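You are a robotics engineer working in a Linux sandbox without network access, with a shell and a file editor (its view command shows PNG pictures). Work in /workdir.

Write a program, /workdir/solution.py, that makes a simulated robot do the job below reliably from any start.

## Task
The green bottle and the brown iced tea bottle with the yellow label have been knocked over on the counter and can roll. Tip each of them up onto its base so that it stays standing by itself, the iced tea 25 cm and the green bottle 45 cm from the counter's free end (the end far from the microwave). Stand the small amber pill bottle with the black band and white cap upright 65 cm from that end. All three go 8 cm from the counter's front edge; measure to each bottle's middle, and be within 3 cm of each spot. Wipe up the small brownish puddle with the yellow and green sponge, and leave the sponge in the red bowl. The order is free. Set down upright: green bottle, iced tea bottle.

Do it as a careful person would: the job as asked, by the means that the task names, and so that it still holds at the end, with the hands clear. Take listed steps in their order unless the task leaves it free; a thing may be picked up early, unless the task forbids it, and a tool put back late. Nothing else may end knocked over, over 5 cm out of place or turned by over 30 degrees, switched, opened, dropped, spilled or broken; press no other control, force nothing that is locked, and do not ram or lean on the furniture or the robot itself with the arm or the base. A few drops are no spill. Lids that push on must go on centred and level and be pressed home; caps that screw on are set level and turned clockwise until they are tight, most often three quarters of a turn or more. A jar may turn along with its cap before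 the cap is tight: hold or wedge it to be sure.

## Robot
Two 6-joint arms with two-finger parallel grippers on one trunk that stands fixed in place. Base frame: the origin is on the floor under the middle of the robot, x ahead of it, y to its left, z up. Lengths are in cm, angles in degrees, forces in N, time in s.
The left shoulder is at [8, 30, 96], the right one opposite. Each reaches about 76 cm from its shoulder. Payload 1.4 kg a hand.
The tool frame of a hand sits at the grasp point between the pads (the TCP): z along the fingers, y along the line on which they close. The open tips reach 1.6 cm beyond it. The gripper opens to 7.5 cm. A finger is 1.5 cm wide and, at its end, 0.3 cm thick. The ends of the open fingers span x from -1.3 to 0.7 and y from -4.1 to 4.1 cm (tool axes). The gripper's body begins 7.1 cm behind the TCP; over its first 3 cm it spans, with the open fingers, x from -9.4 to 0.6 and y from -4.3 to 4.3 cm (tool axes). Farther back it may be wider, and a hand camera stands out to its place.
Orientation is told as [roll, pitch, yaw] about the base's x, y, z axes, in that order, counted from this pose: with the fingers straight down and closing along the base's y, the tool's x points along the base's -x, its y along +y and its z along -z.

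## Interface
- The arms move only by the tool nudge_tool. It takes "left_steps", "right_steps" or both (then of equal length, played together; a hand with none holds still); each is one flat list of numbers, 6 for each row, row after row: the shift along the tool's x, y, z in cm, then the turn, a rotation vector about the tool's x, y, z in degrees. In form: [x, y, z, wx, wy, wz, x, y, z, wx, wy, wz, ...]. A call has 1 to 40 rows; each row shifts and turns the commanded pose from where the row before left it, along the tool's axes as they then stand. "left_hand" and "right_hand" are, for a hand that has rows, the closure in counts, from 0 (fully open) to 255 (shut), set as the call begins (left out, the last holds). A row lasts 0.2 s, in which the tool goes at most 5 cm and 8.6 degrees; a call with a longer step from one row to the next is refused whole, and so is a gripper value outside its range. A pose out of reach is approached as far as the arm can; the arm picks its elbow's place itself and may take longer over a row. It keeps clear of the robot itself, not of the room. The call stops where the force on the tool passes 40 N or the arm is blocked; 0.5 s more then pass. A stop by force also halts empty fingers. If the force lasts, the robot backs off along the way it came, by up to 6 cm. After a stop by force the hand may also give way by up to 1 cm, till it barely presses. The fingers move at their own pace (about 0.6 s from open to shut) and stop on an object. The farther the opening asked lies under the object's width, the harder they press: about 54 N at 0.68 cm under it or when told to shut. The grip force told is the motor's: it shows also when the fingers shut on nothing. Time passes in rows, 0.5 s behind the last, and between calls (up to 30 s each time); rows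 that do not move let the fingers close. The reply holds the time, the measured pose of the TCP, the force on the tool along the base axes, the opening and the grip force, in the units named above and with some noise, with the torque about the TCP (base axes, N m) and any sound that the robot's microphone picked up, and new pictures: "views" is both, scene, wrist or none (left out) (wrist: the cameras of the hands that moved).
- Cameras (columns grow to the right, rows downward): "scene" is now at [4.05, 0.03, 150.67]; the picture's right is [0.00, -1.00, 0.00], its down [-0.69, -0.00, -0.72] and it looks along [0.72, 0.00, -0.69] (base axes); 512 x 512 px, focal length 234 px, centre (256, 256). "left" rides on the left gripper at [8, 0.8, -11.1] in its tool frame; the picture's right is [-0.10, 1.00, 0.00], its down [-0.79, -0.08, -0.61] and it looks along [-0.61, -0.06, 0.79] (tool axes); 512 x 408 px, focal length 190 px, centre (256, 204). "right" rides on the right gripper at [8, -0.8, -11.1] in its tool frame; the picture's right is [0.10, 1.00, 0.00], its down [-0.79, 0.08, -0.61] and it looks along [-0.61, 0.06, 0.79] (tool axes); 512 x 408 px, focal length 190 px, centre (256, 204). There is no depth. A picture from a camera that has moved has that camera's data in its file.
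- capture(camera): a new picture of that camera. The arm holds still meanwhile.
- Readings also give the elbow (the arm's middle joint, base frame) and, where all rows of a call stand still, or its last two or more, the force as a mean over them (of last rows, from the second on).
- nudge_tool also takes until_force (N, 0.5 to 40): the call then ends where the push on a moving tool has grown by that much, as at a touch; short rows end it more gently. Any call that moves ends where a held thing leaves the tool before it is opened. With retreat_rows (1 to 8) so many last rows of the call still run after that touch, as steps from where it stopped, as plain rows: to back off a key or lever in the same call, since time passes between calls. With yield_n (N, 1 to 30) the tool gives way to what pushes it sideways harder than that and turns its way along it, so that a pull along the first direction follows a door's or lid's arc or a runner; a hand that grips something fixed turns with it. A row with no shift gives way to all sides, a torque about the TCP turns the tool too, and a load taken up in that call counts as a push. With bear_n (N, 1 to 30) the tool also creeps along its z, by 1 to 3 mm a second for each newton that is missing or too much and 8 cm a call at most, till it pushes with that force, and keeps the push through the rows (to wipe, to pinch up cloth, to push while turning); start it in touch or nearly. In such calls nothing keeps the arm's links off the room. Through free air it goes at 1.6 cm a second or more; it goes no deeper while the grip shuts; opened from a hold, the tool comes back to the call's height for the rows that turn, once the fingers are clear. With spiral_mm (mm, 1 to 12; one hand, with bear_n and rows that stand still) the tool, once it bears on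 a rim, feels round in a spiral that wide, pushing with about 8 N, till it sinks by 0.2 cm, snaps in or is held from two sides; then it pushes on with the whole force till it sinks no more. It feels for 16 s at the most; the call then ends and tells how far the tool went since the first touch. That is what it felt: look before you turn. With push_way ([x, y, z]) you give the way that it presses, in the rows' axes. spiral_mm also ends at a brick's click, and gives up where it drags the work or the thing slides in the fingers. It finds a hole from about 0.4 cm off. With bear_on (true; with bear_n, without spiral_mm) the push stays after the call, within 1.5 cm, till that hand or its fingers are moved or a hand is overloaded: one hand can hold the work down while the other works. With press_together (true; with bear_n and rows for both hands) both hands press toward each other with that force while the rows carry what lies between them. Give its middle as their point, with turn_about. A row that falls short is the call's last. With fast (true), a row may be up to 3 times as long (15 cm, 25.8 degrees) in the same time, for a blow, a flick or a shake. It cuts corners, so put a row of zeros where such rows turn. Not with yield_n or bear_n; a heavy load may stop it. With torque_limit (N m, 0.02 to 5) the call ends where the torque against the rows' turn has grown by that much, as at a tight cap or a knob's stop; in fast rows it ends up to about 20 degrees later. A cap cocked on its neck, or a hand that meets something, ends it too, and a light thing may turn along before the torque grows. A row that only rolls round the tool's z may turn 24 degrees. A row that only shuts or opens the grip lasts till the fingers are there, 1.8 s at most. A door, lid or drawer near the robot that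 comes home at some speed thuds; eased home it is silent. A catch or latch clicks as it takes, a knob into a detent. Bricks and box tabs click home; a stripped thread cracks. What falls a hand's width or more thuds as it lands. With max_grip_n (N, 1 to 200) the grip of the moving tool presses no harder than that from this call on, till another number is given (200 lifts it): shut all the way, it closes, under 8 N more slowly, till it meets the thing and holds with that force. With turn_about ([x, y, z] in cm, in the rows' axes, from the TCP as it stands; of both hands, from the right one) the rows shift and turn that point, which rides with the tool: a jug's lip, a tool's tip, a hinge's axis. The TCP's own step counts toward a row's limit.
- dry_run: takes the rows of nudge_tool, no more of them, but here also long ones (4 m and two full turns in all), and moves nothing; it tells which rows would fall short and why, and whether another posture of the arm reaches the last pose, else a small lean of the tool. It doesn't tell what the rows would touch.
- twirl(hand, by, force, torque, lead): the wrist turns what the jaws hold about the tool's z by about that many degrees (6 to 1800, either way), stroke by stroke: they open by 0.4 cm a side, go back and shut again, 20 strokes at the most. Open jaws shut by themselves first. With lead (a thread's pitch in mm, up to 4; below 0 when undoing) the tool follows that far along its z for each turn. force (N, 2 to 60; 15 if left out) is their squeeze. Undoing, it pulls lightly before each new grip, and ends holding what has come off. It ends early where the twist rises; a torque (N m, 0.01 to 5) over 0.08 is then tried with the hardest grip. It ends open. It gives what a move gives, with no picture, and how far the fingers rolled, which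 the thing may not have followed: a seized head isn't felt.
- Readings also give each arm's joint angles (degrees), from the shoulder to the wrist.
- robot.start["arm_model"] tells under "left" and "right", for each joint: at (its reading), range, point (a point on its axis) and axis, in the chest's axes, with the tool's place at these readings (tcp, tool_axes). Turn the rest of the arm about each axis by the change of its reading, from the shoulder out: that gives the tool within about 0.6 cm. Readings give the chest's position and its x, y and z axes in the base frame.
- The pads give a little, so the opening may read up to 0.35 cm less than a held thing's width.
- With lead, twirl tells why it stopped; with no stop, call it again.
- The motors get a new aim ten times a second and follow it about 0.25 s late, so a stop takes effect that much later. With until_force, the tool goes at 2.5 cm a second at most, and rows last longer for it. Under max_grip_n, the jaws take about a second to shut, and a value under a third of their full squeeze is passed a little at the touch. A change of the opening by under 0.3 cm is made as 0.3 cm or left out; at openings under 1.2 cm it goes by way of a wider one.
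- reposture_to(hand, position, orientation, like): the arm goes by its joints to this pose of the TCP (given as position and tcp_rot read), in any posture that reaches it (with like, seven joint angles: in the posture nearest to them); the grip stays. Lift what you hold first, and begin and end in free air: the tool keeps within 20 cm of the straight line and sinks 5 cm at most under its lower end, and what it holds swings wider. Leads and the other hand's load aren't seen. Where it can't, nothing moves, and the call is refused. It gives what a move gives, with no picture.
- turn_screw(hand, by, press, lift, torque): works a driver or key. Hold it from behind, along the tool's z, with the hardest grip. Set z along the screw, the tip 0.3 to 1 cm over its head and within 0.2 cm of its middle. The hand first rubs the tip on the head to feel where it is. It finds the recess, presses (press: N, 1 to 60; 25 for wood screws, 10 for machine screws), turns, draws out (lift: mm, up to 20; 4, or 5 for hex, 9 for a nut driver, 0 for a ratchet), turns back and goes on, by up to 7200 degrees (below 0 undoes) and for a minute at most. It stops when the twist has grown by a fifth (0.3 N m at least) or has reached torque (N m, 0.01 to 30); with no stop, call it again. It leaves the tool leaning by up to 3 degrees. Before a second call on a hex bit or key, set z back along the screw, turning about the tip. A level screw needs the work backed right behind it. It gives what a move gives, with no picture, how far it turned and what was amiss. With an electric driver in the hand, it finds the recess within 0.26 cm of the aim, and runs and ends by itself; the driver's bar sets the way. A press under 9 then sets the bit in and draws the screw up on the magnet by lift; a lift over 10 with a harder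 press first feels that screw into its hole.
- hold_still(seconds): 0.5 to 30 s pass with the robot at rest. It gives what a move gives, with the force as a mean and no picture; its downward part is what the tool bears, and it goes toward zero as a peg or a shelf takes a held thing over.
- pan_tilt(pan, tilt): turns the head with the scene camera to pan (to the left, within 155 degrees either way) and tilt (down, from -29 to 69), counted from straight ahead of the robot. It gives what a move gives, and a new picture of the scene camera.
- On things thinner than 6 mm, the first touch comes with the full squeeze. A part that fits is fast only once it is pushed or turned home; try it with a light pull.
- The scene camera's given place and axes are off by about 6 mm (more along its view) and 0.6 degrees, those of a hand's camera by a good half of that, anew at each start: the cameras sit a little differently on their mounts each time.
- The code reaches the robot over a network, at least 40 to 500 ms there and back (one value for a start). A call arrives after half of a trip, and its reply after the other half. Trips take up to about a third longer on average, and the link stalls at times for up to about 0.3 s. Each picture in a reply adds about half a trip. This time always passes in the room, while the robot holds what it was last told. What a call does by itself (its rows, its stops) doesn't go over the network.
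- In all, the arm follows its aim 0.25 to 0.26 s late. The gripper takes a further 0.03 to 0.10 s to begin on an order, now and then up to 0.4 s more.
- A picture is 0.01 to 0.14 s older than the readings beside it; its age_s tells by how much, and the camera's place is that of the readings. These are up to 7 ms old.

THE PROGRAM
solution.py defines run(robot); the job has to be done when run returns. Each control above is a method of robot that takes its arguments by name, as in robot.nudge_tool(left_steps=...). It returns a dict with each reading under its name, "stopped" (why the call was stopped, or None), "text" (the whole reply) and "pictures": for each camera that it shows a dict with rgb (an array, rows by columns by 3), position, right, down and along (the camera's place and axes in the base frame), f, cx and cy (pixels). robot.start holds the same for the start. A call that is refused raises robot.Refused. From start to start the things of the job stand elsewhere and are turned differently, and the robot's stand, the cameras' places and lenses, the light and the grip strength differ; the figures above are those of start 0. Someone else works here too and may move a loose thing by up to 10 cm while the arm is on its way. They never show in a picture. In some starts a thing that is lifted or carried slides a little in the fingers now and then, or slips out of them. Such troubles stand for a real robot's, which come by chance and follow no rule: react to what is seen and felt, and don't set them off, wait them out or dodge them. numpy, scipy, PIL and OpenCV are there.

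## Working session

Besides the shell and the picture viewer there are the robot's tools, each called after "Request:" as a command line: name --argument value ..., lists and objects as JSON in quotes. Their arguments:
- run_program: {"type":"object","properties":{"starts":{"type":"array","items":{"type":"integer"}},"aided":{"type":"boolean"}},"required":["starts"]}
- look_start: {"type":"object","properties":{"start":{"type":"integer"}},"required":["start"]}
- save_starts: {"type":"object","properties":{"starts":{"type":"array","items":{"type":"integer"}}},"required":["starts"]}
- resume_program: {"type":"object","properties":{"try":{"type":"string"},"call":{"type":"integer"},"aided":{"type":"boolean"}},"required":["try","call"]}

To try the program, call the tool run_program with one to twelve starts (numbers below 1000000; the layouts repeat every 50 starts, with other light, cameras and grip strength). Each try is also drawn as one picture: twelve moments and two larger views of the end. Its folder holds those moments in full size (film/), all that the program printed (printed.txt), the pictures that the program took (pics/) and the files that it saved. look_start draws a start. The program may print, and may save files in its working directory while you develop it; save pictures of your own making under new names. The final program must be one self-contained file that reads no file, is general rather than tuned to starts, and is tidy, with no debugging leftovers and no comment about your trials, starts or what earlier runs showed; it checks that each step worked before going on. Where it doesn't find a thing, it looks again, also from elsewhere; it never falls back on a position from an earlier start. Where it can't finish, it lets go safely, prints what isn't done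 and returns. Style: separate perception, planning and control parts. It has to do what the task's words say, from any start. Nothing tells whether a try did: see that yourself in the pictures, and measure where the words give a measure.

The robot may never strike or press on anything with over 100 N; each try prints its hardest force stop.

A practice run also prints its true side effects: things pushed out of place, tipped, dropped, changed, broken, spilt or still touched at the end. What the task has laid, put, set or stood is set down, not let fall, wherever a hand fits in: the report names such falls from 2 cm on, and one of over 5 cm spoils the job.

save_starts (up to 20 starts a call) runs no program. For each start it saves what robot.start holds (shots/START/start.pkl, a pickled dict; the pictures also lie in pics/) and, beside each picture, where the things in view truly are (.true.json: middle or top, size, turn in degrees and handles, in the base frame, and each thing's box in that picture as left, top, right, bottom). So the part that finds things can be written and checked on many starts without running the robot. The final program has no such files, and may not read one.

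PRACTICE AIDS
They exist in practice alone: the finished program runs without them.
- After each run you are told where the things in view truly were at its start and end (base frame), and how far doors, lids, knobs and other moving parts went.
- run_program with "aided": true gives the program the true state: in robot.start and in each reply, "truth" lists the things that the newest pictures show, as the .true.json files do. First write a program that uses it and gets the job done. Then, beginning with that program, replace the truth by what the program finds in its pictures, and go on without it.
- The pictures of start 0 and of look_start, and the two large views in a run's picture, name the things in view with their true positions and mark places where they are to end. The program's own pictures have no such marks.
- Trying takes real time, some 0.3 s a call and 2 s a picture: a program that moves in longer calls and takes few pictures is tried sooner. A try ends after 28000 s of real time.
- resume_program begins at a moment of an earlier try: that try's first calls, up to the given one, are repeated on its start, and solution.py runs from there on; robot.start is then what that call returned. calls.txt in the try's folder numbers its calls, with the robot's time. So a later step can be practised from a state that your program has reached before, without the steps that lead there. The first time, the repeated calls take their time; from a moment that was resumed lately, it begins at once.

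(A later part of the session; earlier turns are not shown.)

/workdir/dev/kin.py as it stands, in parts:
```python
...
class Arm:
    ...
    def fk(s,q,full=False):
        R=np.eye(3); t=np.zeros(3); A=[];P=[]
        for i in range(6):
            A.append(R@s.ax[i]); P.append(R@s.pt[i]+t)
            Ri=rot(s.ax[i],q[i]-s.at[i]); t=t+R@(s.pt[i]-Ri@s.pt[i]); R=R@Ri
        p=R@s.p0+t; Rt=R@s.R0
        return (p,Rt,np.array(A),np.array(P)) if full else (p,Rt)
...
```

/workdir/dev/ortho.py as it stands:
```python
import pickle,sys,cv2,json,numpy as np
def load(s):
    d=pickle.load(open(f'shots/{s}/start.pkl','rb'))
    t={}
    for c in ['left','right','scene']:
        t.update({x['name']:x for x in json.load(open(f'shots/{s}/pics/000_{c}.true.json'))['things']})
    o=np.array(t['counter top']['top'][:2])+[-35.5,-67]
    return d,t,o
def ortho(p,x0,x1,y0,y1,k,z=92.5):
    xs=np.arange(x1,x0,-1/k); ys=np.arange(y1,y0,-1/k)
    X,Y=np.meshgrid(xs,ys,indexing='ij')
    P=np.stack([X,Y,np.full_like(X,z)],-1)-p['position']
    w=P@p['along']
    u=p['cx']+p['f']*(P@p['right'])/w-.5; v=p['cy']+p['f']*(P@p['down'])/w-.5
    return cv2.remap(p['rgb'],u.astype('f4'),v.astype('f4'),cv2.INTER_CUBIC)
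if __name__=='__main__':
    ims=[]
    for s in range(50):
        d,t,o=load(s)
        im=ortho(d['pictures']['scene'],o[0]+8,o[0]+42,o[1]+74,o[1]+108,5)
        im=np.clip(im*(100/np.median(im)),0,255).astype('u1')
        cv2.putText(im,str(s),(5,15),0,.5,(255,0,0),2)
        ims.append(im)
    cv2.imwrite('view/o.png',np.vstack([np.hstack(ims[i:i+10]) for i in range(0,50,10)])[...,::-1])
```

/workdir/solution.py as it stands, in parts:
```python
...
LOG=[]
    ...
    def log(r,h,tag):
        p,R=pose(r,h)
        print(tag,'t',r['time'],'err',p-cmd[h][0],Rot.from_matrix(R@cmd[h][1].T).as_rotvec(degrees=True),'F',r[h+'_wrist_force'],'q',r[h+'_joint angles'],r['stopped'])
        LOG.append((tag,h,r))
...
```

```bash
cd /workdir; ls runs/004_start0 runs/004_start0/pics | head -70; grep -v "^left_\|^right_\|^chest" runs/004_start0/printed.txt | cut -c1-250| head -30; cat runs/004_start0/calls.txt | cut -c1-200 | head -12; python3 -c "
import pickle
L=pickle.load(open('runs/004_start0/log.pkl','rb'))
for t,h,r in L:
    if h: print(t,[l for l in r['text'].split('\n') if not l.startswith(('left_','right_','chest','head','time'))], [k for k in r if not k.startswith(('left_','right_','chest','head'))])
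" | cut -c1-500 | sed -n '1,2p;6,9p;17,22p'
```

```text
runs/004_start0:
calls.txt
film
film.png
log.pkl
pics
printed.txt
solution.py

runs/004_start0/pics:
000_left.json
000_left.png
000_right.json
000_right.png
000_scene.json
000_scene.png
007_scene.json
007_scene.png
008_scene.json
008_scene.png
009_scene.json
009_scene.png
010_scene.json
010_scene.png
011_right.json
011_right.png
011_scene.json
011_scene.png
014_right.json
014_right.png
014_scene.json
014_scene.png
015_right.json
015_right.png
015_scene.json
015_scene.png
018_right.json
018_right.png
021_right.json
021_right.png
023_right.json
023_right.png
024_right.json
024_right.png
024_scene.json
024_scene.png
025_right.json
025_right.png
027_left.json
027_left.png
027_scene.json
027_scene.png
028_left.json
028_left.png
028_scene.json
028_scene.png
029_left.json
029_left.png
029_scene.json
029_scene.png
/workdir/runs/004_start0 ['.link', 'solution.py', 'printed.txt', 'pics'] True
still t 1.6 err [0.01 0.02 0.  ] [0. 0. 0.] F [0.6, 0.1, -0.4] q [-0.3, 4.8, 0.0, 87.3, 86.9, 89.6, -0.3] None
time: 1.6
head pan, tilt: [0.2, 43.8]
park t 4.9 err [-0.14 -0.17 -0.05] [-0.46  0.69 -0.41] F [0.4, 0.3, -0.6] q [-57.4, -5.9, 0.0, 83.6, 63.4, 85.3, -6.2] None
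time: 4.9
left joints allow a turn about the tool's z of: [110.0, -130.0]
head pan, tilt: [0.2, 43.8]
zero t 5.7 err [-0.12 -0.13 -0.02] [-0.38  0.63 -0.41] F [-1.0, -1.4, -1.6] q [-57.4, -5.9, 0.0, 83.6, 63.3, 85.3, -6.2] None
zero t 6.5 err [-0.12 -0.13 -0.01] [-0.38  0.63 -0.41] F [-0.5, -1.1, -1.5] q [-57.4, -5.9, 0.0, 83.6, 63.3, 85.3, -6.2] None
zero t 7.4 err [-0.12 -0.13 -0.01] [-0.38  0.63 -0.41] F [-0.1, -1.6, -1.3] q [-57.4, -5.9, 0.0, 83.6, 63.3, 85.3, -6.2] None
time: 8.5
head pan, tilt: [0.0, 45.1]
up t 14.2 err [ -8.13 -15.59 -14.29] [-0.8 34.1 -3.2] F [0.7, -1.6, -1.5] q [-35.3, 0.5, 0.0, 90.9, 87.8, 89.5, -35.0] None
zero t 15.2 err [ -8.14 -15.59 -14.29] [-0.8 34.1 -3.2] F [0.8, -2.2, -0.3] q [-35.3, 0.5, 0.0, 90.9, 87.8, 89.5, -35.0] None
zero t 16.0 err [ -8.13 -15.59 -14.29] [-0.8 34.1 -3.2] F [0.4, -1.8, 0.4] q [-35.3, 0.5, 0.0, 90.9, 87.8, 89.5, -35.0] None
pre t 17.6 err [-11.9  -15.73 -16.71] [-0.6  33.6  -3.14] F [3.2, -2.5, 1.5] q [-19.0, -3.7, 0.0, 114.1, 68.3, 89.3, -18.8] None
pre2 t 19.2 err [-16.05 -15.81 -16.9 ] [-0.72 32.8  -3.4 ] F [3.3, 0.5, 2.5] q [-19.7, -2.7, 0.0, 130.0, 50.6, 89.3, -19.2] None
y+.3 t 20.2 err [-16.19 -15.95 -17.02] [-0.75 33.1  -3.3 ] F [1.8, -2.2, 1.1] q [-19.4, -2.7, 0.0, 130.4, 50.5, 89.3, -18.9] None
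y+.3 t 21.1 err [-16.28 -15.89 -17.18] [-0.82 33.49 -3.11] F [4.2, -3.6, 1.4] q [-18.6, -2.7, 0.0, 130.9, 50.3, 89.5, -18.4] None
y+.3 t 22.0 err [-16.25 -15.91 -17.24] [-0.72 33.5  -3.08] F [2.7, -1.6, 0.1] q [-17.9, -2.7, 0.0, 131.0, 50.3, 89.5, -17.7] None
y-.3 t 22.9 err [-16.3  -15.74 -17.23] [-0.82 33.49 -3.11] F [2.2, 0.6, -1.6] q [-18.2, -2.7, 0.0, 131.0, 50.4, 89.5, -18.0] None
y-.3 t 23.8 err [-16.4  -15.71 -17.21] [-0.76 33.5  -3.3 ] F [0.9, 0.8, -2.3] q [-18.9, -2.7, 0.0, 131.0, 50.4, 89.5, -18.5] None
y-.3 t 24.6 err [-16.44 -15.67 -17.22] [-0.76 33.5  -3.3 ] F [-2.8, 1.9, -1.2] q [-19.6, -2.7, 0.0, 130.9, 50.4, 89.5, -19.2] None
up t 26.5 err [ -8.41 -15.93 -19.42] [-0.81 33.09 -3.11] F [-5.1, 0.7, -3.0] q [-15.2, 9.2, 0.0, 88.5, 80.5, 89.5, -15.0] None
green t 29.2 err [-16.48 -26.04 -15.02] [-17.74  35.11  -6.1 ] F [-0.9, -0.3, 1.9] q [9.6, 3.6, 0.0, 108.5, 60.9, 107.5, 5.0] stopped in row 10 (right hand): the force on the tool passed its limit at 49 N (the readings are from after the stop); the c
x t 31.7 err [-13.15 -23.59 -10.94] [-14.88  30.07  -9.86] F [-2.2, -1.0, -1.9] q [8.8, 7.1, 0.0, 98.5, 87.5, 93.4, -10.8] None
up t 32.6 err [ -8.14   1.14 -18.91] [-10.51  47.52  15.61] F [1.0, 0.7, 0.2] q [8.3, 7.0, 0.0, 98.5, 87.5, 93.5, -11.2] None
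up t 35.4 err [-0.35 -0.03 -0.06] [-0.54  0.2   0.51] F [-5.7, -1.3, -5.7] q [-19.2, 6.9, 0.0, 66.1, 62.7, 83.5, -5.9] None
puddle t 37.4 err [-0.35 -0.19 -0.21] [-0.34  0.14 -0.66] F [-12.3, -2.0, -8.1] q [-13.8, 36.7, 0.0, 38.9, 64.7, 87.0, -3.2] None
1 1.6 s hold_still
2 4.9 s nudge_tool
3 5.7 s nudge_tool
4 6.5 s nudge_tool
5 7.4 s nudge_tool
6 8.5 s pan_tilt
7 10.2 s pan_tilt
8 11.8 s pan_tilt
9 13.2 s pan_tilt
10 14.2 s nudge_tool
11 15.2 s nudge_tool
12 16.0 s nudge_tool
still [] ['stopped', 'text', 'time', 'truth', 'pictures']
park ["left joints allow a turn about the tool's z of: [110.0, -130.0]"] ['stopped', 'text', 'time', "left joints allow a turn about the tool's z of", 'truth', 'pictures']
up ['right hand out of reach, approached as far as the arm can: row 1 (row 1: joint 4 at its end (1 is at the shoulder); short by 1.3 cm and 2.0 degrees)', "right joints allow a turn about the tool's z of: [140.0, -60.0]"] ['stopped', 'text', 'time', 'right hand out of reach, approached as far as the arm can', "right joints allow a turn about the tool's z of", 'truth', 'pictures']
zero ["right joints allow a turn about the tool's z of: [140.0, -60.0]"] ['stopped', 'text', 'time', "right joints allow a turn about the tool's z of", 'truth', 'pictures']
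zero ["right joints allow a turn about the tool's z of: [140.0, -60.0]"] ['stopped', 'text', 'time', "right joints allow a turn about the tool's z of", 'truth', 'pictures']
pre ["right joints allow a turn about the tool's z of: [150.0, -100.0]"] ['stopped', 'text', 'time', "right joints allow a turn about the tool's z of", 'truth', 'pictures']
up ["right joints allow a turn about the tool's z of: [140.0, -100.0]"] ['stopped', 'text', 'time', "right joints allow a turn about the tool's z of", 'truth', 'pictures']
green ["right joints allow a turn about the tool's z of: [110.0, -130.0]", 'stops so far: 1, the hardest at 49 N', 'stopped in row 10 (right hand): the force on the tool passed its limit at 49 N (the readings are from after the stop); the commanded pose is now the measured one'] ['stopped', 'text', 'time', "right joints allow a turn about the tool's z of", 'stops so far', 'stopped in row 10 (right hand)', 'truth', 'pictures']
x ['right hand out of reach, approached as far as the arm can: row 8 (row 8: joint 4 at its end (1 is at the shoulder); short by 1.4 cm and 5.0 degrees)', "right joints allow a turn about the tool's z of: [60.0, -40.0]", 'stops so far: 1, the hardest at 49 N'] ['stopped', 'text', 'time', 'right hand out of reach, approached as far as the arm can', "right joints allow a turn about the tool's z of", 'stops so far', 'truth', 'pictures']
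up ['right hand out of reach, approached as far as the arm can: row 1 (row 1: joint 4 at its end (1 is at the shoulder); short by 1.9 cm and 2.0 degrees)', "right joints allow a turn about the tool's z of: [60.0, -40.0]", 'stops so far: 1, the hardest at 49 N'] ['stopped', 'text', 'time', 'right hand out of reach, approached as far as the arm can', "right joints allow a turn about the tool's z of", 'stops so far', 'truth', 'pictures']
up ["left joints allow a turn about the tool's z of: [110.0, -130.0]", 'stops so far: 1, the hardest at 49 N'] ['stopped', 'text', 'time', "left joints allow a turn about the tool's z of", 'stops so far', 'truth', 'pictures']
puddle ["left joints allow a turn about the tool's z of: [110.0, -120.0]", 'stops so far: 1, the hardest at 49 N'] ['stopped', 'text', 'time', "left joints allow a turn about the tool's z of", 'stops so far', 'truth', 'pictures']
```

View /workdir/runs/004_start0/film.png

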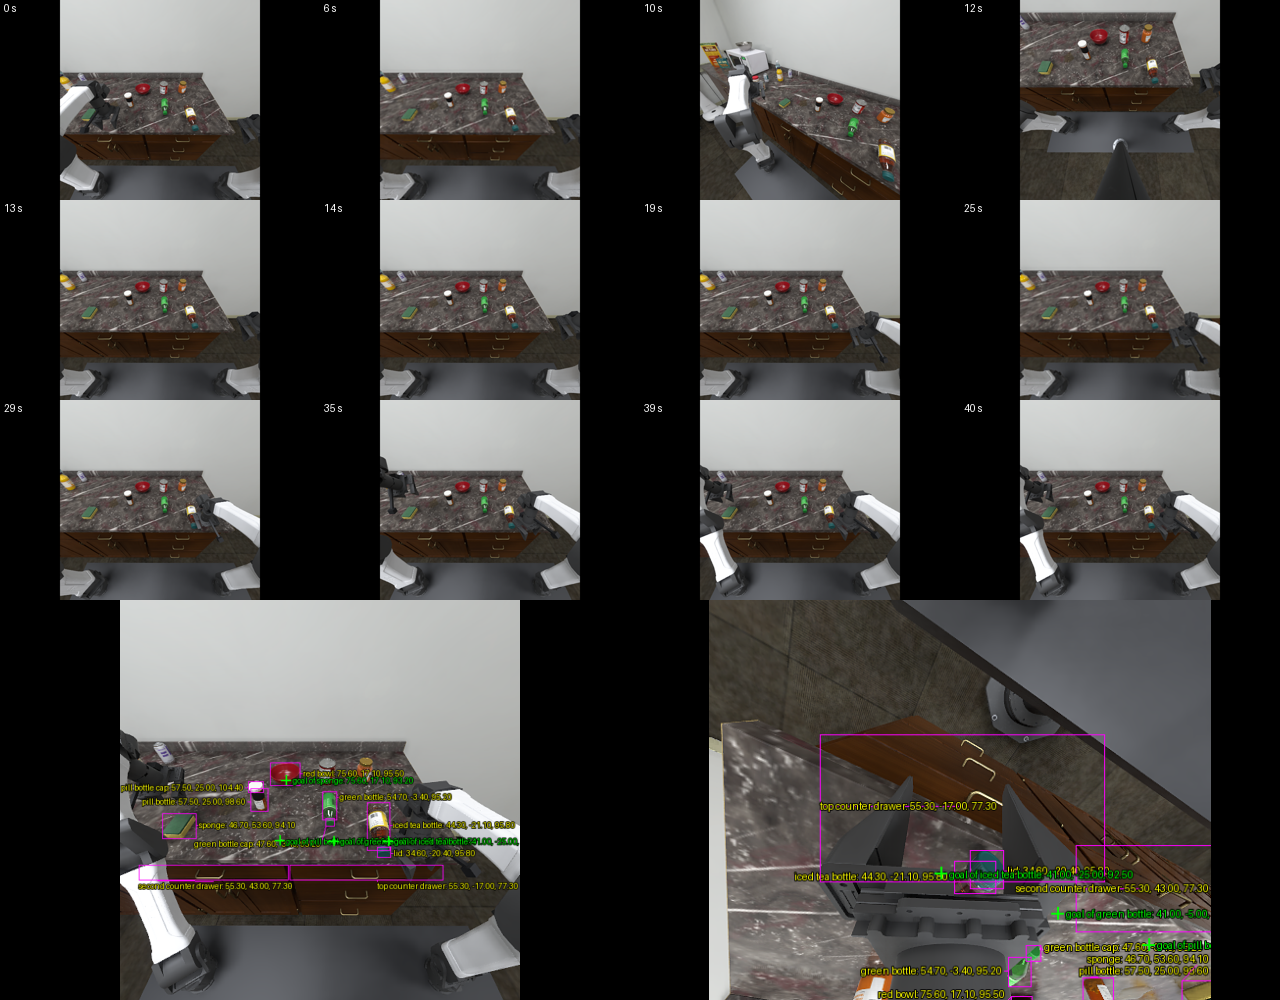

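```bash
cd /workdir; python3 -c "
import cv2,numpy as np
d='runs/004_start0/pics/'
a=np.hstack([cv2.imread(d+f) for f in ['027_left.png','028_left.png','029_left.png']])
b=np.hstack([cv2.imread(d+f)[60:468] for f in ['008_scene.png','028_scene.png','024_scene.png']])
cv2.imwrite('view/a.png',np.vstack([a,b]))
"
```

```text
(no output)
```

View /workdir/view/a.png

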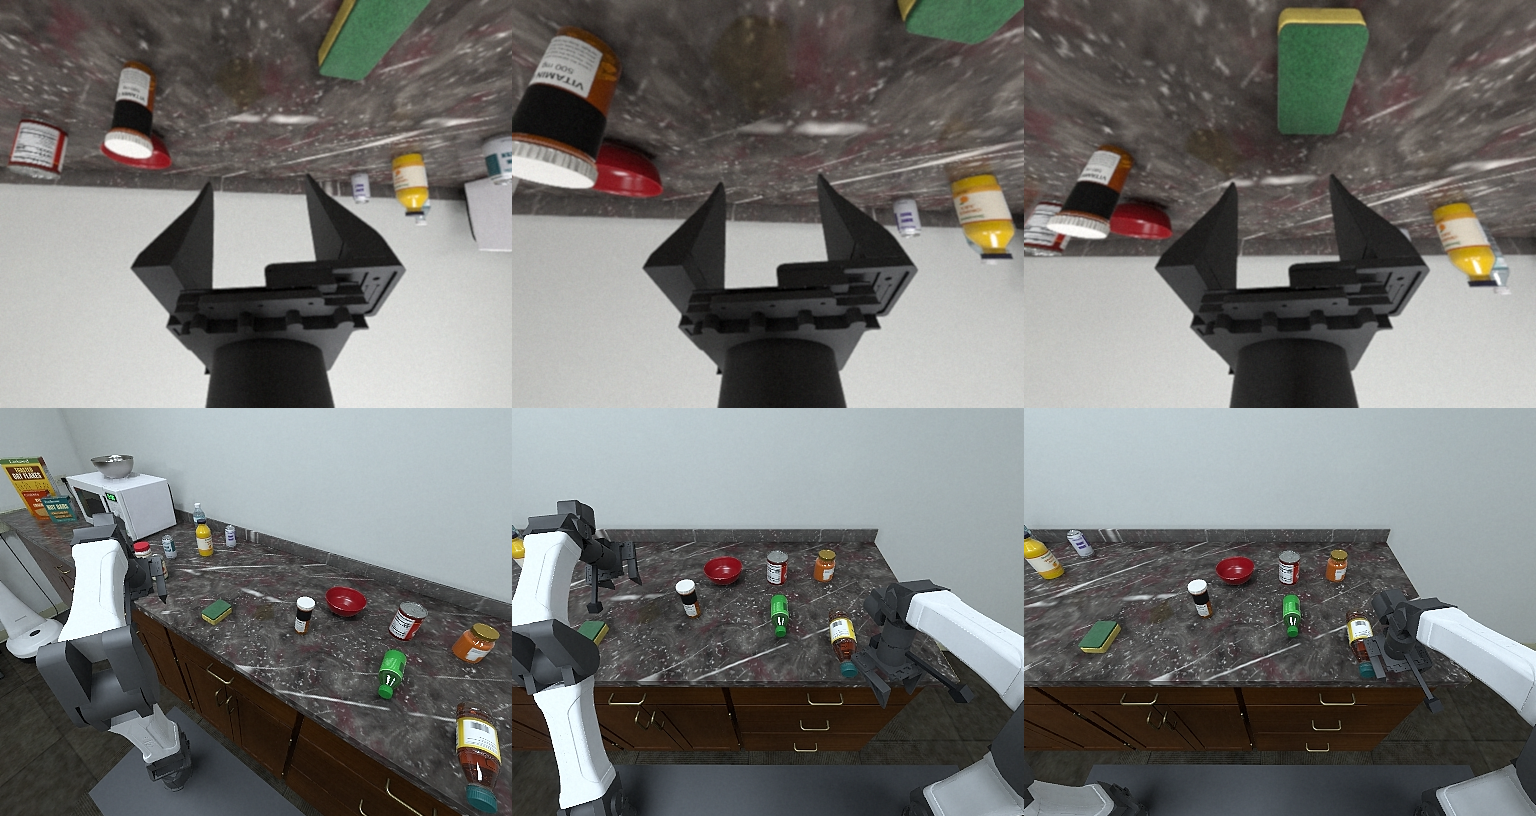

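```bash
cd /workdir; cat > dev/reg.py <<'E'
import pickle,cv2,numpy as np,sys,itertools
from scipy.spatial.transform import Rotation as Rot
from scipy.optimize import least_squares
from ortho import load
np.set_printoptions(precision=2,suppress=True,linewidth=200)
def camR(p): return np.stack([p['right'],p['down'],p['along']],1)
def warp(img,pos,R,p,G):
    P=(G-pos)@R; w=np.maximum(P[...,2],1e-3)
    u=p['cx']+p['f']*P[...,0]/w-.5; v=p['cy']+p['f']*P[...,1]/w-.5
    return cv2.remap(img,u.astype('f4'),v.astype('f4'),cv2.INTER_LINEAR,borderValue=np.nan)
def grid(x0,x1,y0,y1,k):
    X,Y=np.meshgrid(np.arange(x1,x0,-1/k),np.arange(y1,y0,-1/k),indexing='ij'); return np.stack([X,Y,np.full_like(X,92.5)],-1)
def feat(o,k,s):
    m=np.isfinite(o).astype('f4'); o=np.nan_to_num(o)
    g=lambda s:cv2.GaussianBlur(o*m,(0,0),s*k)/np.maximum(cv2.GaussianBlur(m,(0,0),s*k),1e-3)
    f=g(s)-g(4*s); return np.tanh(f/.15),m
def prep(p,wrist):
    rgb=p['rgb'].astype('f4'); g=np.log(rgb.mean(2)+10)
    b=cv2.GaussianBlur(rgb,(0,0),1.5); sat=(b.max(2)-b.min(2))/(b.max(2)+10)
    bad=cv2.dilate((sat>.45).astype('u1'),np.ones((9,9),'u1'))>0
    if wrist:
        m=np.zeros(g.shape,'u1'); cv2.fillPoly(m,[np.array([[200,165],[225,175],[222,255],[295,255],[295,165],[320,165],[420,265],[370,408],[170,408],[100,270]])],1); bad|=m>0
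    g[bad]=np.nan; return g
def register(scene,w,corner):
    pos=w['position']; R=camR(w); k=3
    c=pos+w['along']*10
    G=grid(max(corner[0]+1,c[0]-22),c[0]+22,max(corner[1]+1,c[1]-22),c[1]+22,k)
    So=warp(prep(scene,0),scene['position'],camR(scene),scene,G); W=prep(w,1)
    piv=pos+w['along']*13
    def mk(x):
        dR=Rot.from_rotvec(x[:3],degrees=True).as_matrix(); return piv+dR@(pos-piv)+x[3:],dR@R
    def res(x,s,S):
        f,m=feat(warp(W,*mk(x),w,G),k,s); return f,m*S[1]
    def ncc(x,s,S):
        f,m=res(x,s,S); return (f*S[0]*m).sum()/np.sqrt((f*f*m).sum()*(S[0]**2*m).sum()+1e-6)
    from scipy.optimize import minimize
    best=None
    S=feat(So,k,.8)
    st=sorted([np.array([a,b,c,0,0,0.]) for a in(-4,0,4) for b in (-6,-3,0,3,6) for c in(-4,0,4)],key=lambda x:-ncc(x,.8,S))[:2]
    for x in st:
        for s in (.8,.35):
            S=feat(So,k,s)
            r=minimize(lambda x:-ncc(x*[3,3,3,1,1,1],s,S),x/[3,3,3,1,1,1],method='BFGS',options=dict(eps=.02,maxiter=25)); x=r.x*[3,3,3,1,1,1]
        if best is None or r.fun<best[0]: best=(r.fun,x)
    return best
if __name__=='__main__':
    L=pickle.load(open(sys.argv[1],'rb')); d,t,o=load(int(sys.argv[2]))
    sc=[r for t,h,r in L if t=='scene'][0]['pictures']['scene']
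    for t,h,r in L:
        if h and h in r['pictures'] and r['pictures'][h]['position'][0]>o[0]-8:
            f,x=register(sc,r['pictures'][h],o); print(t,h,'ncc %.2f'%-f,x,r[h+'_position'],r[h+'_joint angles'])
E
cd /workdir; time PYTHONPATH=dev python3 dev/reg.py runs/004_start0/log.pkl 0
```

```text
Traceback (most recent call last):
  File "/workdir/dev/reg.py", line 1, in <module>
    import pickle,cv2,numpy as np,sys,itertools
ModuleNotFoundError: No module named 'cv2'

real	0m0.062s
user	0m0.030s
sys	0m0.030s
```

```bash
cd /workdir; echo $PYTHONPATH; time python3 dev/reg.py runs/004_start0/log.pkl 0
```

```text
up left ncc 0.79 [-4.74  3.53  0.04 -0.18 -0.15 -0.38] [44.65, 41.97, 114.94] [-19.2, 6.9, 0.0, 66.1, 62.7, 83.5, -5.9]
puddle left ncc 0.68 [-4.09  4.39  0.56 -0.37 -0.16 -1.11] [56.65, 41.81, 107.79] [-13.8, 36.7, 0.0, 38.9, 64.7, 87.0, -3.2]
sponge left ncc 0.85 [-5.11  1.69  0.82 -0.31 -0.65 -0.43] [48.02, 51.45, 106.24] [-28.4, 39.6, 0.0, 32.2, 82.3, 79.9, -24.6]
real	0m10.093s
user	0m9.952s
sys	0m0.212s
```

```bash
mkdir -p /workdir/parts; cd /workdir; cat > parts/00_head.py <<'E'
"""Stand three bottles on their spots, wipe up the puddle, leave the sponge in the bowl.

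Lengths are in cm. Poses are 4x4 matrices in the base frame.
"""
from dataclasses import dataclass, field, replace
from itertools import product

import cv2
import numpy as np
from scipy.optimize import least_squares, minimize
from scipy.spatial.transform import Rotation

E
cat > parts/10_geom.py <<'E'

# ======================================================================================
# Geometry and kinematics
# ======================================================================================

UP = np.array([0.0, 0.0, 1.0])
SIDES = ("left", "right")
FINGERS_DOWN = np.diag([-1.0, 1.0, -1.0])


def unit(v):
    v = np.asarray(v, float)
    return v / np.maximum(np.linalg.norm(v, axis=-1, keepdims=True), 1e-9)


def heading(degrees):
    a = np.radians(degrees)
    return np.stack([np.cos(a), np.sin(a), np.zeros_like(a)], -1)


def angle_between(a, b):
    return np.degrees(np.arccos(np.clip(np.dot(unit(a), unit(b)), -1, 1)))


def turn(axes, degrees):
    return Rotation.from_euler(axes, degrees, degrees=True).as_matrix()


def frame(rotation=np.eye(3), position=(0, 0, 0)):
    rotation, position = np.asarray(rotation, float), np.asarray(position, float)
    pose = np.zeros(np.broadcast_shapes(rotation.shape[:-2], position.shape[:-1]) + (4, 4))
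    pose[..., :3, :3], pose[..., :3, 3], pose[..., 3, 3] = rotation, position, 1
    return pose


def axis_frame(axis, position):
    """A frame with its z along the axis and its y level."""
    z = unit(axis)
    y = unit(np.cross(z, UP)) if abs(z[2]) < 0.9 else unit(np.cross(z, [1.0, 0, 0]))
    return frame(np.stack([np.cross(y, z), y, z], -1), position)


def shifted(pose, offset):
    return frame(position=offset) @ pose


def backed(pose, distance):
    """The tool pose drawn back along its fingers."""
    return pose @ frame(position=(0, 0, -distance))


def transform(pose, points):
    return points @ np.swapaxes(pose[..., :3, :3], -1, -2) + pose[..., None, :3, 3]


def pose_gap(a, b):
    """Distance in cm and in degrees between two poses."""
    twist = Rotation.from_matrix(a[:3, :3].T @ b[:3, :3]).magnitude()
    return np.linalg.norm(a[:3, 3] - b[:3, 3]), np.degrees(twist)


def line(a, b, step=1.0):
    """Poses on the straight way from a to b, both included."""
    distance, twist = pose_gap(a, b)
    t = np.linspace(0, 1, int(max(distance, twist / 2.5) / step) + 2)[:, None]
    rotvec = Rotation.from_matrix(a[:3, :3].T @ b[:3, :3]).as_rotvec()
    return frame(a[:3, :3] @ Rotation.from_rotvec(t * rotvec).as_matrix(),
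                 a[:3, 3] + t * (b[:3, 3] - a[:3, 3]))


class Kinematics:
    """Closed-form model of one arm; joint angles in degrees, any number of poses at once."""

    SHOULDER, UPPER, WRIST = 2.0, 26.4, 7.4
    FOREARM, CRANK = np.hypot(24.5, 6.0), np.arctan2(6.0, 24.5)
    TOOL = np.array([4.4, 0.0, 16.63])
    LOW = np.array([-148.0, -88.0, 14.0, -88.0, 2.0, -118.0])
    HIGH = np.array([173.0, 118.0, 175.0, 88.0, 178.0, 118.0])

    def __init__(self, side):
        self.sign = 1 if side == "left" else -1
        self.base = np.array([6.0, 30.0 * self.sign, 96.0])

    def forward(self, joints):
        """Tool pose, and the places of shoulder, elbow and the two wrist joints."""
        q = np.radians(joints)
        azimuth = -self.sign * q[..., 0]
        out = heading(np.degrees(azimuth))

        def direction(elevation):
            return out * np.cos(elevation)[..., None] + UP * np.sin(elevation)[..., None]

        forearm = np.pi / 2 - q[..., 1] - q[..., 2]
        pitch = q[..., 3] - forearm
        shoulder = self.base + self.SHOULDER * out
        elbow = shoulder + self.UPPER * direction(np.pi / 2 - q[..., 1])
        wrist = elbow + self.FOREARM * direction(forearm + self.CRANK)
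        hand = wrist + self.WRIST * direction(-pitch)
        yaw = (self.sign * (q[..., 4] - np.pi / 2))[..., None]
        roll = (-self.sign * q[..., 5])[..., None]
        z = np.cos(yaw) * direction(-pitch) + np.sin(yaw) * np.cross(UP, out)
        unrolled = direction(-pitch - np.pi / 2)
        x = np.cos(roll) * unrolled + np.sin(roll) * np.cross(z, unrolled)
        rotation = np.stack([x, np.cross(z, x), z], -1)
        return (frame(rotation, hand + rotation @ self.TOOL),
                np.stack([shoulder, elbow, wrist, hand], -2))

    def inverse(self, pose):
        """Joint angles for a tool pose; NaN where it is too far or too near."""
        x, z = pose[..., :3, 0], pose[..., :3, 2]
        hand = pose[..., :3, 3] - pose[..., :3, :3] @ self.TOOL - self.base
        azimuth = np.arctan2(hand[..., 1], hand[..., 0])
        out = heading(np.degrees(azimuth))
        yaw = np.arcsin(np.clip((z * np.cross(UP, out)).sum(-1), -1, 1))
        pitch = np.arctan2(-z[..., 2], (z * out).sum(-1))
        reach = (hand * out).sum(-1) - self.SHOULDER - self.WRIST * np.cos(pitch)
        rise = hand[..., 2] + self.WRIST * np.sin(pitch)
        span, a, b = np.hypot(reach, rise), self.UPPER, self.FOREARM
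        with np.errstate(invalid="ignore"):
            upper = np.arctan2(rise, reach) + np.arccos((a * a + span**2 - b * b) / (2 * a * span))
            bend = np.pi - np.arccos((a * a + b * b - span**2) / (2 * a * b)) + self.CRANK
        unrolled = -np.sin(pitch)[..., None] * out - np.cos(pitch)[..., None] * UP
        roll = np.arctan2((x * np.cross(z, unrolled)).sum(-1), (x * unrolled).sum(-1))
        return np.degrees(np.stack([-self.sign * azimuth, np.pi / 2 - upper, bend,
                                    pitch + upper - bend, np.pi / 2 + self.sign * yaw,
                                    -self.sign * roll], -1))

    def margin(self, joints):
        """Degrees left to the nearest joint limit."""
        room = np.minimum(joints - self.LOW, self.HIGH - joints).min(-1)
        return np.nan_to_num(room, nan=-99.0)


ARMS = {side: Kinematics(side) for side in SIDES}

E
cat > dev/t_kin.py <<'E'
import sys,pickle; sys.path.insert(0,'dev')
exec(open('parts/00_head.py').read()+open('parts/10_geom.py').read())
from kin import Arm
d=pickle.load(open('shots/0/start.pkl','rb')); rng=np.random.default_rng(0)
for h in SIDES:
    a=Arm(d['arm_model'][h]); K=ARMS[h]
    q=rng.uniform([-60,0,40,-80,20,-110],[60,50,120,80,160,110],(5,6))
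    T,P=K.forward(q)
    for i in range(5):
        p,R=a.fk(np.radians(q[i])); print(np.round(pose_gap(frame(R,p),T[i]),3),np.abs(K.inverse(T[i])-q[i]).max().round(4))
E
python3 dev/t_kin.py
```

```text
[0.013 0.009] 0.0
[0.009 0.006] 0.0
[0.006 0.009] 0.0
[0.008 0.008] 0.0
[0.003 0.006] 0.0
[0.01  0.007] 0.0
[0.012 0.007] 0.0
[0.007 0.007] 0.0
[0.013 0.009] 0.0
[0.006 0.009] 0.0
```

```bash
cd /workdir; cat > parts/50_control.py <<'E'

# ======================================================================================
# Control
# ======================================================================================

class Trouble(Exception):
    """A step did not go as planned."""


class Hand:
    """One arm: follows tool paths and keeps the newest readings."""

    def __init__(self, rig, side):
        self.rig, self.side, self.arm = rig, side, ARMS[side]

    def reading(self, name):
        return self.rig.reply[f"{self.side}_{name}"]

    @property
    def pose(self):
        return frame(turn("xyz", self.reading("tcp_rot")) @ FINGERS_DOWN, self.reading("position"))

    @property
    def joints(self):
        return np.delete(self.reading("joint angles"), 2)

    @property
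    def width(self):
        return self.reading("grip_width")

    def nudge(self, rows, **options):
        steps = [float(value) for value in np.ravel(rows)]
        self.rig.reply = self.rig.robot.nudge_tool(**{f"{self.side}_steps": steps}, **options)
        return self.rig.reply

    def follow(self, path, pace=2.5, **options):
        """Run along a dense path at about `pace` cm a row; tells whether a touch ended it."""
        rows = self.rows_along(path, pace)
        for first in range(0, len(rows), 40):
            reply = self.nudge(rows[first:first + 40], **options)
            if "out of reach" in reply["text"]:
                raise Trouble(f"the {self.side} arm is at the end of its reach")
            if reply["stopped"]:
                if "until_force" in options:
                    return True
                raise Trouble(reply["stopped"])
        return False

    @staticmethod
    def rows_along(path, pace):
        """Evenly paced rows that start and end gently."""
        def steps(poses):
            step = np.linalg.inv(poses[:-1]) @ poses[1:]
            return np.hstack([step[:, :3, 3],
                              Rotation.from_matrix(step[:, :3, :3]).as_rotvec(degrees=True)])

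        fine = steps(path)
        size = np.maximum(np.linalg.norm(fine[:, :3], axis=1), np.linalg.norm(fine[:, 3:], axis=1) / 2.4)
        along = np.concatenate([[0], np.cumsum(size + 1e-6)])
        count = int(along[-1] / pace) + (3 if along[-1] > pace else 1)
        speed = np.minimum(1, np.minimum(np.arange(count) + 1, count - np.arange(count)) / 3)
        marks = np.interp(np.concatenate([[0], np.cumsum(speed)]) / speed.sum() * along[-1],
                          along, np.arange(len(path)))
        index = np.minimum(marks.astype(int), len(fine) - 1)
        part = fine[index] * (marks - index)[:, None]
        return steps(path[index] @ frame(Rotation.from_rotvec(part[:, 3:], degrees=True).as_matrix(),
                                         part[:, :3]))

    def move(self, target, pace=1.5, **options):
        return self.follow(line(self.pose, target), pace, **options)

    def settle(self, target, tolerance=0.25):
        """Go straight to a pose and take out what the soft joints leave over."""
        for _ in range(3):
            distance, twist = pose_gap(self.pose, target)
            if distance < tolerance and twist < 6 * tolerance:
                break
            self.move(target)

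    def grip(self, opening, force=200):
        closure = int(round(255 * (1 - opening / FULL_OPENING)))
        self.nudge(np.zeros((5, 6)), max_grip_n=force, **{f"{self.side}_hand": closure})
        return self.width


class Rig:
    """The robot, with its two hands and three cameras."""

    def __init__(self, robot):
        self.robot, self.reply = robot, robot.start
        self.hands = {side: Hand(self, side) for side in SIDES}

    def look(self, camera):
        return self.robot.capture(camera=camera)["pictures"][camera]

    def turn_head(self, pan, tilt):
        self.reply = self.robot.pan_tilt(pan=float(pan), tilt=float(tilt))
        return self.reply["pictures"]["scene"]

E
cat > dev/build.sh <<'E'
#!/bin/bash
# usage: build.sh out parts...
cd /workdir; cat "$@" > solution.py
E
chmod +x dev/build.sh
cat > dev/x2.py <<'E'
import pickle
FULL_OPENING=7.5
np.set_printoptions(precision=2,suppress=True,linewidth=200)
def tool(p,az,th,roll=0): return frame(turn('yz',[-th,az])@FINGERS_DOWN@turn('z',roll),p)
def run(robot):
    rig=Rig(robot); LOG=[]
    def goq(h,q,pace=2.5):
        qs=np.linspace(h.joints,q,60); h.follow(h.arm.forward(qs)[0],pace)
    def go(h,T,pace=2.5):
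        q=h.arm.inverse(T); assert h.arm.margin(q)>2,q
        goq(h,q,pace); print('  err',h.pose[:3,3]-T[:3,3],pose_gap(h.pose,T))
    def snap(h,tag,scene=False):
        r=robot.capture(camera=h.side); r=dict(rig.reply,**r)
        if scene: r['pictures']['scene']=rig.look('scene')
        LOG.append((tag,h.side,r)); print(tag,h.pose[:3,3],h.width,h.reading('wrist_force'),h.reading('moment'))
    L,R=rig.hands['left'],rig.hands['right']
    T={t['name']:t for t in robot.start['truth']['things']} if isinstance(robot.start['truth'],dict) else {t['name']:t for t in robot.start['truth']}
    goq(L,[-70,-20,90,50,90,0]); goq(R,[-70,-20,90,50,90,0])
    rig.turn_head(0,45); LOG.append(('scene','',rig.reply))
    rng=np.random.default_rng(1)
    for h in (L,R):
        goq(h,[0,0,70,50,90,0])
        n=0
        while n<14:
            q=rng.uniform([-25,0,25,0,40,-110],[30,50,110,80,140,110]); P=h.arm.forward(q)[0]
            cam=transform(P,np.array([[8,0,-11.]]))[0]; al=P[:3,:3]@[-.61,0,.79]
            path=h.arm.forward(np.linspace(h.joints,q,30))[0]
            if P[2,3]<109 or P[2,3]>118 or path[:,2,3].min()<109 or al[2]>-.45 or cam[2]<110: continue
            hit=cam+al*(92.5-cam[2])/al[2]
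            if not(42<hit[0]<80 and -35<hit[1]<65): continue
            goq(h,q); snap(h,'cal%d'%n); n+=1
        goq(h,[0,0,70,50,90,0]); goq(h,[-70,-20,90,50,90,0])
    pickle.dump(LOG,open('log.pkl','wb'))
E
dev/build.sh parts/00_head.py parts/10_geom.py parts/50_control.py dev/x2.py
```

```text
(no output)
```

Request:
run_program --starts '[0,50]' --aided true

```text
start 0: the program ran to its end; ended at 146 s after 65 calls; force stops 0; side effects: sponge was laid on the spill, not wiped over it; picture: runs/005_start0/film.png
truly, at the start (base frame, cm): pill bottle middle [57.5, 25.0, 98.6], turned 0.0 degrees; counter top top [68.5, 17.0, 92.5], turned 0.0 degrees; green bottle middle [54.7, -3.4, 95.2], turned -88.0 degrees; iced tea bottle middle [44.2, -22.1, 95.8], turned -87.0 degrees; sponge middle [46.7, 53.6, 94.1]; red bowl middle [75.6, 17.1, 95.5], turned -159.0 degrees; pill bottle cap middle [57.5, 25.0, 104.4], turned 0.0 degrees; lid middle [34.5, -22.6, 95.8], turned -87.0 degrees; green bottle cap middle [47.6, -3.4, 95.2], turned -88.0 degrees; second counter drawer middle [55.3, 43.0, 77.3], slid to 0.0 (shut 0.0, open 40.0)
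truly, at the end (base frame, cm): pill bottle middle [57.5, 25.0, 98.6], turned 0.0 degrees; counter top top [68.5, 17.0, 92.5], turned 0.0 degrees; green bottle middle [54.7, -3.4, 95.2], turned -88.0 degrees; iced tea bottle middle [44.2, -22.1, 95.8], turned -87.0 degrees; sponge middle [46.7, 53.6, 94.1]; red bowl middle [75.6, 17.1, 95.5], turned -159.0 degrees
truly, parts that move: second counter drawer slides from 0 (shut) to 400 (open) mm: 0 at the start, 0 to 0 on the way, 0 at the end; top counter drawer slides from 0 (shut) to 400 (open) mm: 0 at the start, 0 to 0 on the way, 0 at the end
cal0 [ 59.2   37.9  110.71] 7.5 [1.9, 0.1, 3.6] [-0.03, 0.11, 0.02]
cal1 [ 48.69  26.71 109.41] 7.5 [-1.2, 1.0, -3.5] [-0.08, -0.08, 0.02]
cal2 [ 51.2   35.2  115.17] 7.5 [-4.8, -3.5, -2.5] [0.05, -0.02, 0.07]
cal3 [ 50.43  46.27 114.  ] 7.5 [-6.4, -1.4, -7.2] [-0.06, -0.09, 0.02]
cal4 [ 53.52  47.93 117.17] 7.5 [5.7, 1.5, 5.5] [-0.08, 0.09, -0.04]
cal5 [ 56.12  18.25 109.11] 7.5 [2.1, 0.5, 2.1] [0.08, 0.05, -0.02]
cal6 [ 55.05  22.85 111.73] 7.5 [4.7, -2.1, 2.5] [-0.02, 0.04, -0.01]
cal7 [ 43.85  26.18 114.67] 7.5 [3.1, -2.1, 2.5] [0.01, -0.06, -0.05]
cal8 [ 51.5   28.88 111.72] 7.5 [1.4, -0.7, 2.0] [-0.02, 0.09, -0.02]
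cal9 [ 57.14  37.   114.03] 7.5 [-8.9, -0.7, -5.5] [-0.01, -0.08, 0.0]
cal10 [ 40.89   2.38 114.18] 7.5 [2.9, -0.1, 1.1] [0.05, -0.04, -0.02]
cal11 [ 51.2   19.07 115.49] 7.5 [-6.8, 0.1, -5.8] [-0.05, -0.04, -0.08]
cal12 [ 39.2   14.37 117.52] 7.5 [5.2, 0.1, 5.9] [0.0, 0.02, -0.04]
cal13 [ 46.13  49.2  111.21] 7.5 [3.4, -1.3, 3.0] [-0.06, 0.05, 0.01]
cal0 [ 51.47 -19.72 118.24] 7.5 [-5.5, -4.0, -5.2] [0.07, -0.06, -0.02]
cal1 [ 48.22  -2.3  112.35] 7.5 [2.2, 1.8, 0.1] [-0.06, -0.06, 0.02]
cal2 [ 44.06  -8.83 109.91] 7.5 [8.0, 1.2, 4.7] [-0.04, 0.02, -0.06]
cal3 [ 45.04 -15.97 111.21] 7.5 [2.7, -0.4, 1.2] [-0.07, -0.1, 0.07]
cal4 [ 51.36 -28.94 109.46] 7.5 [-2.9, 1.5, -1.5] [0.02, 0.1, -0.04]
cal5 [ 49.51 -22.18 116.6 ] 7.5 [-5.0, 1.0, -5.1] [-0.1, -0.1, 0.04]
cal6 [ 48.33 -12.97 116.65] 7.5 [7.8, 0.6, 6.1] [0.02, 0.09, 0.06]
cal7 [ 42.9  -10.13 117.86] 7.5 [-2.4, 1.1, -1.7] [-0.03, -0.02, -0.04]
cal8 [ 47.34  -7.45 116.9 ] 7.5 [-4.7, -2.2, -4.8] [0.0, 0.0, 0.04]
cal9 [ 45.   -42.98 110.21] 7.5 [7.1, -0.9, 4.1] [0.08, -0.03, -0.04]
cal10 [ 50.03 -19.94 116.29] 7.5 [-5.8, -3.5, -6.6] [0.13, -0.04, 0.02]
cal11 [ 55.77 -19.49 117.7 ] 7.5 [0.1, 0.9, 1.2] [-0.04, 0.04, 0.03]
cal12 [ 46.81   3.53 113.92] 7.5 [2.2, 1.6, 1.3] [-0.07, 0.01, -0.04]
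cal13 [ 52.12  11.14 114.09] 7.5 [-10.1, -6.1, -4.8] [-0.07, -0.01, -0.04]

start 50: the program ran to its end; ended at 160 s after 65 calls; force stops 0; side effects: pill bottle tipped; sponge was laid on the spill, not wiped over it; picture: runs/005_start50/film.png
truly, at the start (base frame, cm): pill bottle middle [57.5, 25.0, 98.6], turned 0.0 degrees; counter top top [68.5, 17.0, 92.5], turned 0.0 degrees; green bottle middle [54.7, -3.4, 95.2], turned -88.0 degrees; iced tea bottle middle [44.2, -22.1, 95.8], turned -87.0 degrees; sponge middle [46.7, 53.6, 94.1]; red bowl middle [75.6, 17.1, 95.5], turned -159.0 degrees; pill bottle cap middle [57.5, 25.0, 104.4], turned 0.0 degrees; lid middle [34.5, -22.6, 95.8], turned -87.0 degrees; second counter drawer middle [55.3, 43.0, 77.3], slid to 0.0 (shut 0.0, open 40.0); green bottle cap middle [47.6, -3.4, 95.2], turned -88.0 degrees
truly, at the end (base frame, cm): pill bottle middle [58.4, 21.4, 95.0], turned -55.0 degrees; counter top top [68.5, 17.0, 92.5], turned 0.0 degrees; green bottle middle [54.7, -3.4, 95.2], turned -88.0 degrees; iced tea bottle middle [44.2, -22.1, 95.8], turned -87.0 degrees; sponge middle [46.7, 53.6, 94.1]; red bowl middle [75.6, 17.1, 95.5], turned -159.0 degrees
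truly, parts that move: second counter drawer slides from 0 (shut) to 400 (open) mm: 0 at the start, 0 to 0 on the way, 0 at the end; top counter drawer slides from 0 (shut) to 400 (open) mm: 0 at the start, 0 to 0 on the way, 0 at the end
cal0 [ 59.32  37.96 110.65] 7.51 [0.2, -0.3, 1.0] [0.05, 0.03, 0.0]
cal1 [ 48.6   26.68 109.6 ] 7.51 [0.1, 0.8, -4.2] [-0.07, -0.12, -0.01]
cal2 [ 51.35  35.14 115.24] 7.51 [-1.5, 0.0, 1.6] [0.09, 0.02, 0.01]
cal3 [ 50.39  46.47 113.98] 7.51 [-2.8, 0.1, -3.4] [0.0, -0.07, -0.04]
cal4 [ 53.3   47.84 117.3 ] 7.51 [1.7, 1.5, 2.7] [-0.07, 0.04, -0.07]
cal5 [ 56.34  17.92 109.23] 7.51 [-3.3, 2.0, -0.4] [0.02, -0.07, -0.03]
cal6 [ 54.79  23.03 111.59] 7.51 [6.7, -3.8, 3.3] [-0.04, 0.08, -0.04]
cal7 [ 43.92  26.18 114.59] 7.51 [3.8, -2.3, 4.9] [-0.02, -0.07, -0.02]
cal8 [ 51.47  28.77 111.84] 7.51 [-3.4, 0.8, -0.1] [0.0, 0.06, -0.06]
cal9 [ 57.16  37.06 113.88] 7.51 [-6.5, -1.5, -4.8] [-0.01, -0.11, 0.06]
cal10 [ 40.9    2.36 114.49] 7.51 [-1.9, 2.7, -3.0] [-0.02, -0.08, -0.12]
cal11 [ 51.37  19.17 115.33] 7.51 [2.9, -0.4, 3.2] [-0.04, 0.02, -0.01]
cal12 [ 39.22  14.29 117.4 ] 7.51 [5.1, 0.4, 4.5] [0.0, -0.02, -0.04]
cal13 [ 45.82  49.18 111.47] 7.51 [-1.8, -1.3, 1.1] [-0.09, 0.01, 0.01]
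cal0 [ 51.18 -19.85 118.18] 7.51 [-5.1, -3.6, -4.7] [0.09, -0.07, 0.01]
cal1 [ 48.05  -2.29 111.97] 7.51 [3.0, 1.8, 1.7] [-0.13, 0.01, -0.01]
cal2 [ 44.28  -8.83 109.91] 7.51 [5.0, 2.1, 3.1] [-0.05, 0.01, -0.04]
cal3 [ 44.73 -16.03 111.15] 7.51 [0.2, 0.1, -0.5] [-0.06, -0.06, 0.0]
cal4 [ 51.78 -28.97 109.67] 7.51 [-6.0, 3.5, -4.2] [0.0, -0.04, -0.05]
cal5 [ 49.58 -22.19 116.64] 7.51 [0.1, -1.4, -1.4] [-0.07, -0.07, 0.01]
cal6 [ 48.13 -12.93 116.58] 7.51 [4.3, -1.0, 3.5] [-0.01, 0.05, 0.09]
cal7 [ 43.04 -10.03 117.98] 7.51 [-3.2, 1.7, -2.1] [-0.01, -0.01, -0.07]
cal8 [ 47.32  -7.39 116.72] 7.51 [-6.4, -2.9, -7.7] [0.02, -0.06, 0.07]
cal9 [ 45.   -43.   110.48] 7.51 [1.3, 0.1, 0.0] [0.05, -0.07, -0.04]
cal10 [ 50.03 -19.93 116.15] 7.51 [-1.3, -1.5, -1.7] [0.08, -0.01, -0.04]
cal11 [ 55.5  -19.45 117.84] 7.51 [-6.7, -2.5, -7.8] [0.07, 0.01, 0.05]
cal12 [ 47.2    3.48 113.92] 7.51 [4.8, 1.1, 2.9] [-0.12, 0.05, -0.07]
cal13 [ 51.86  11.13 114.21] 7.51 [-7.4, -4.5, -3.6] [-0.12, 0.05, -0.04]
```

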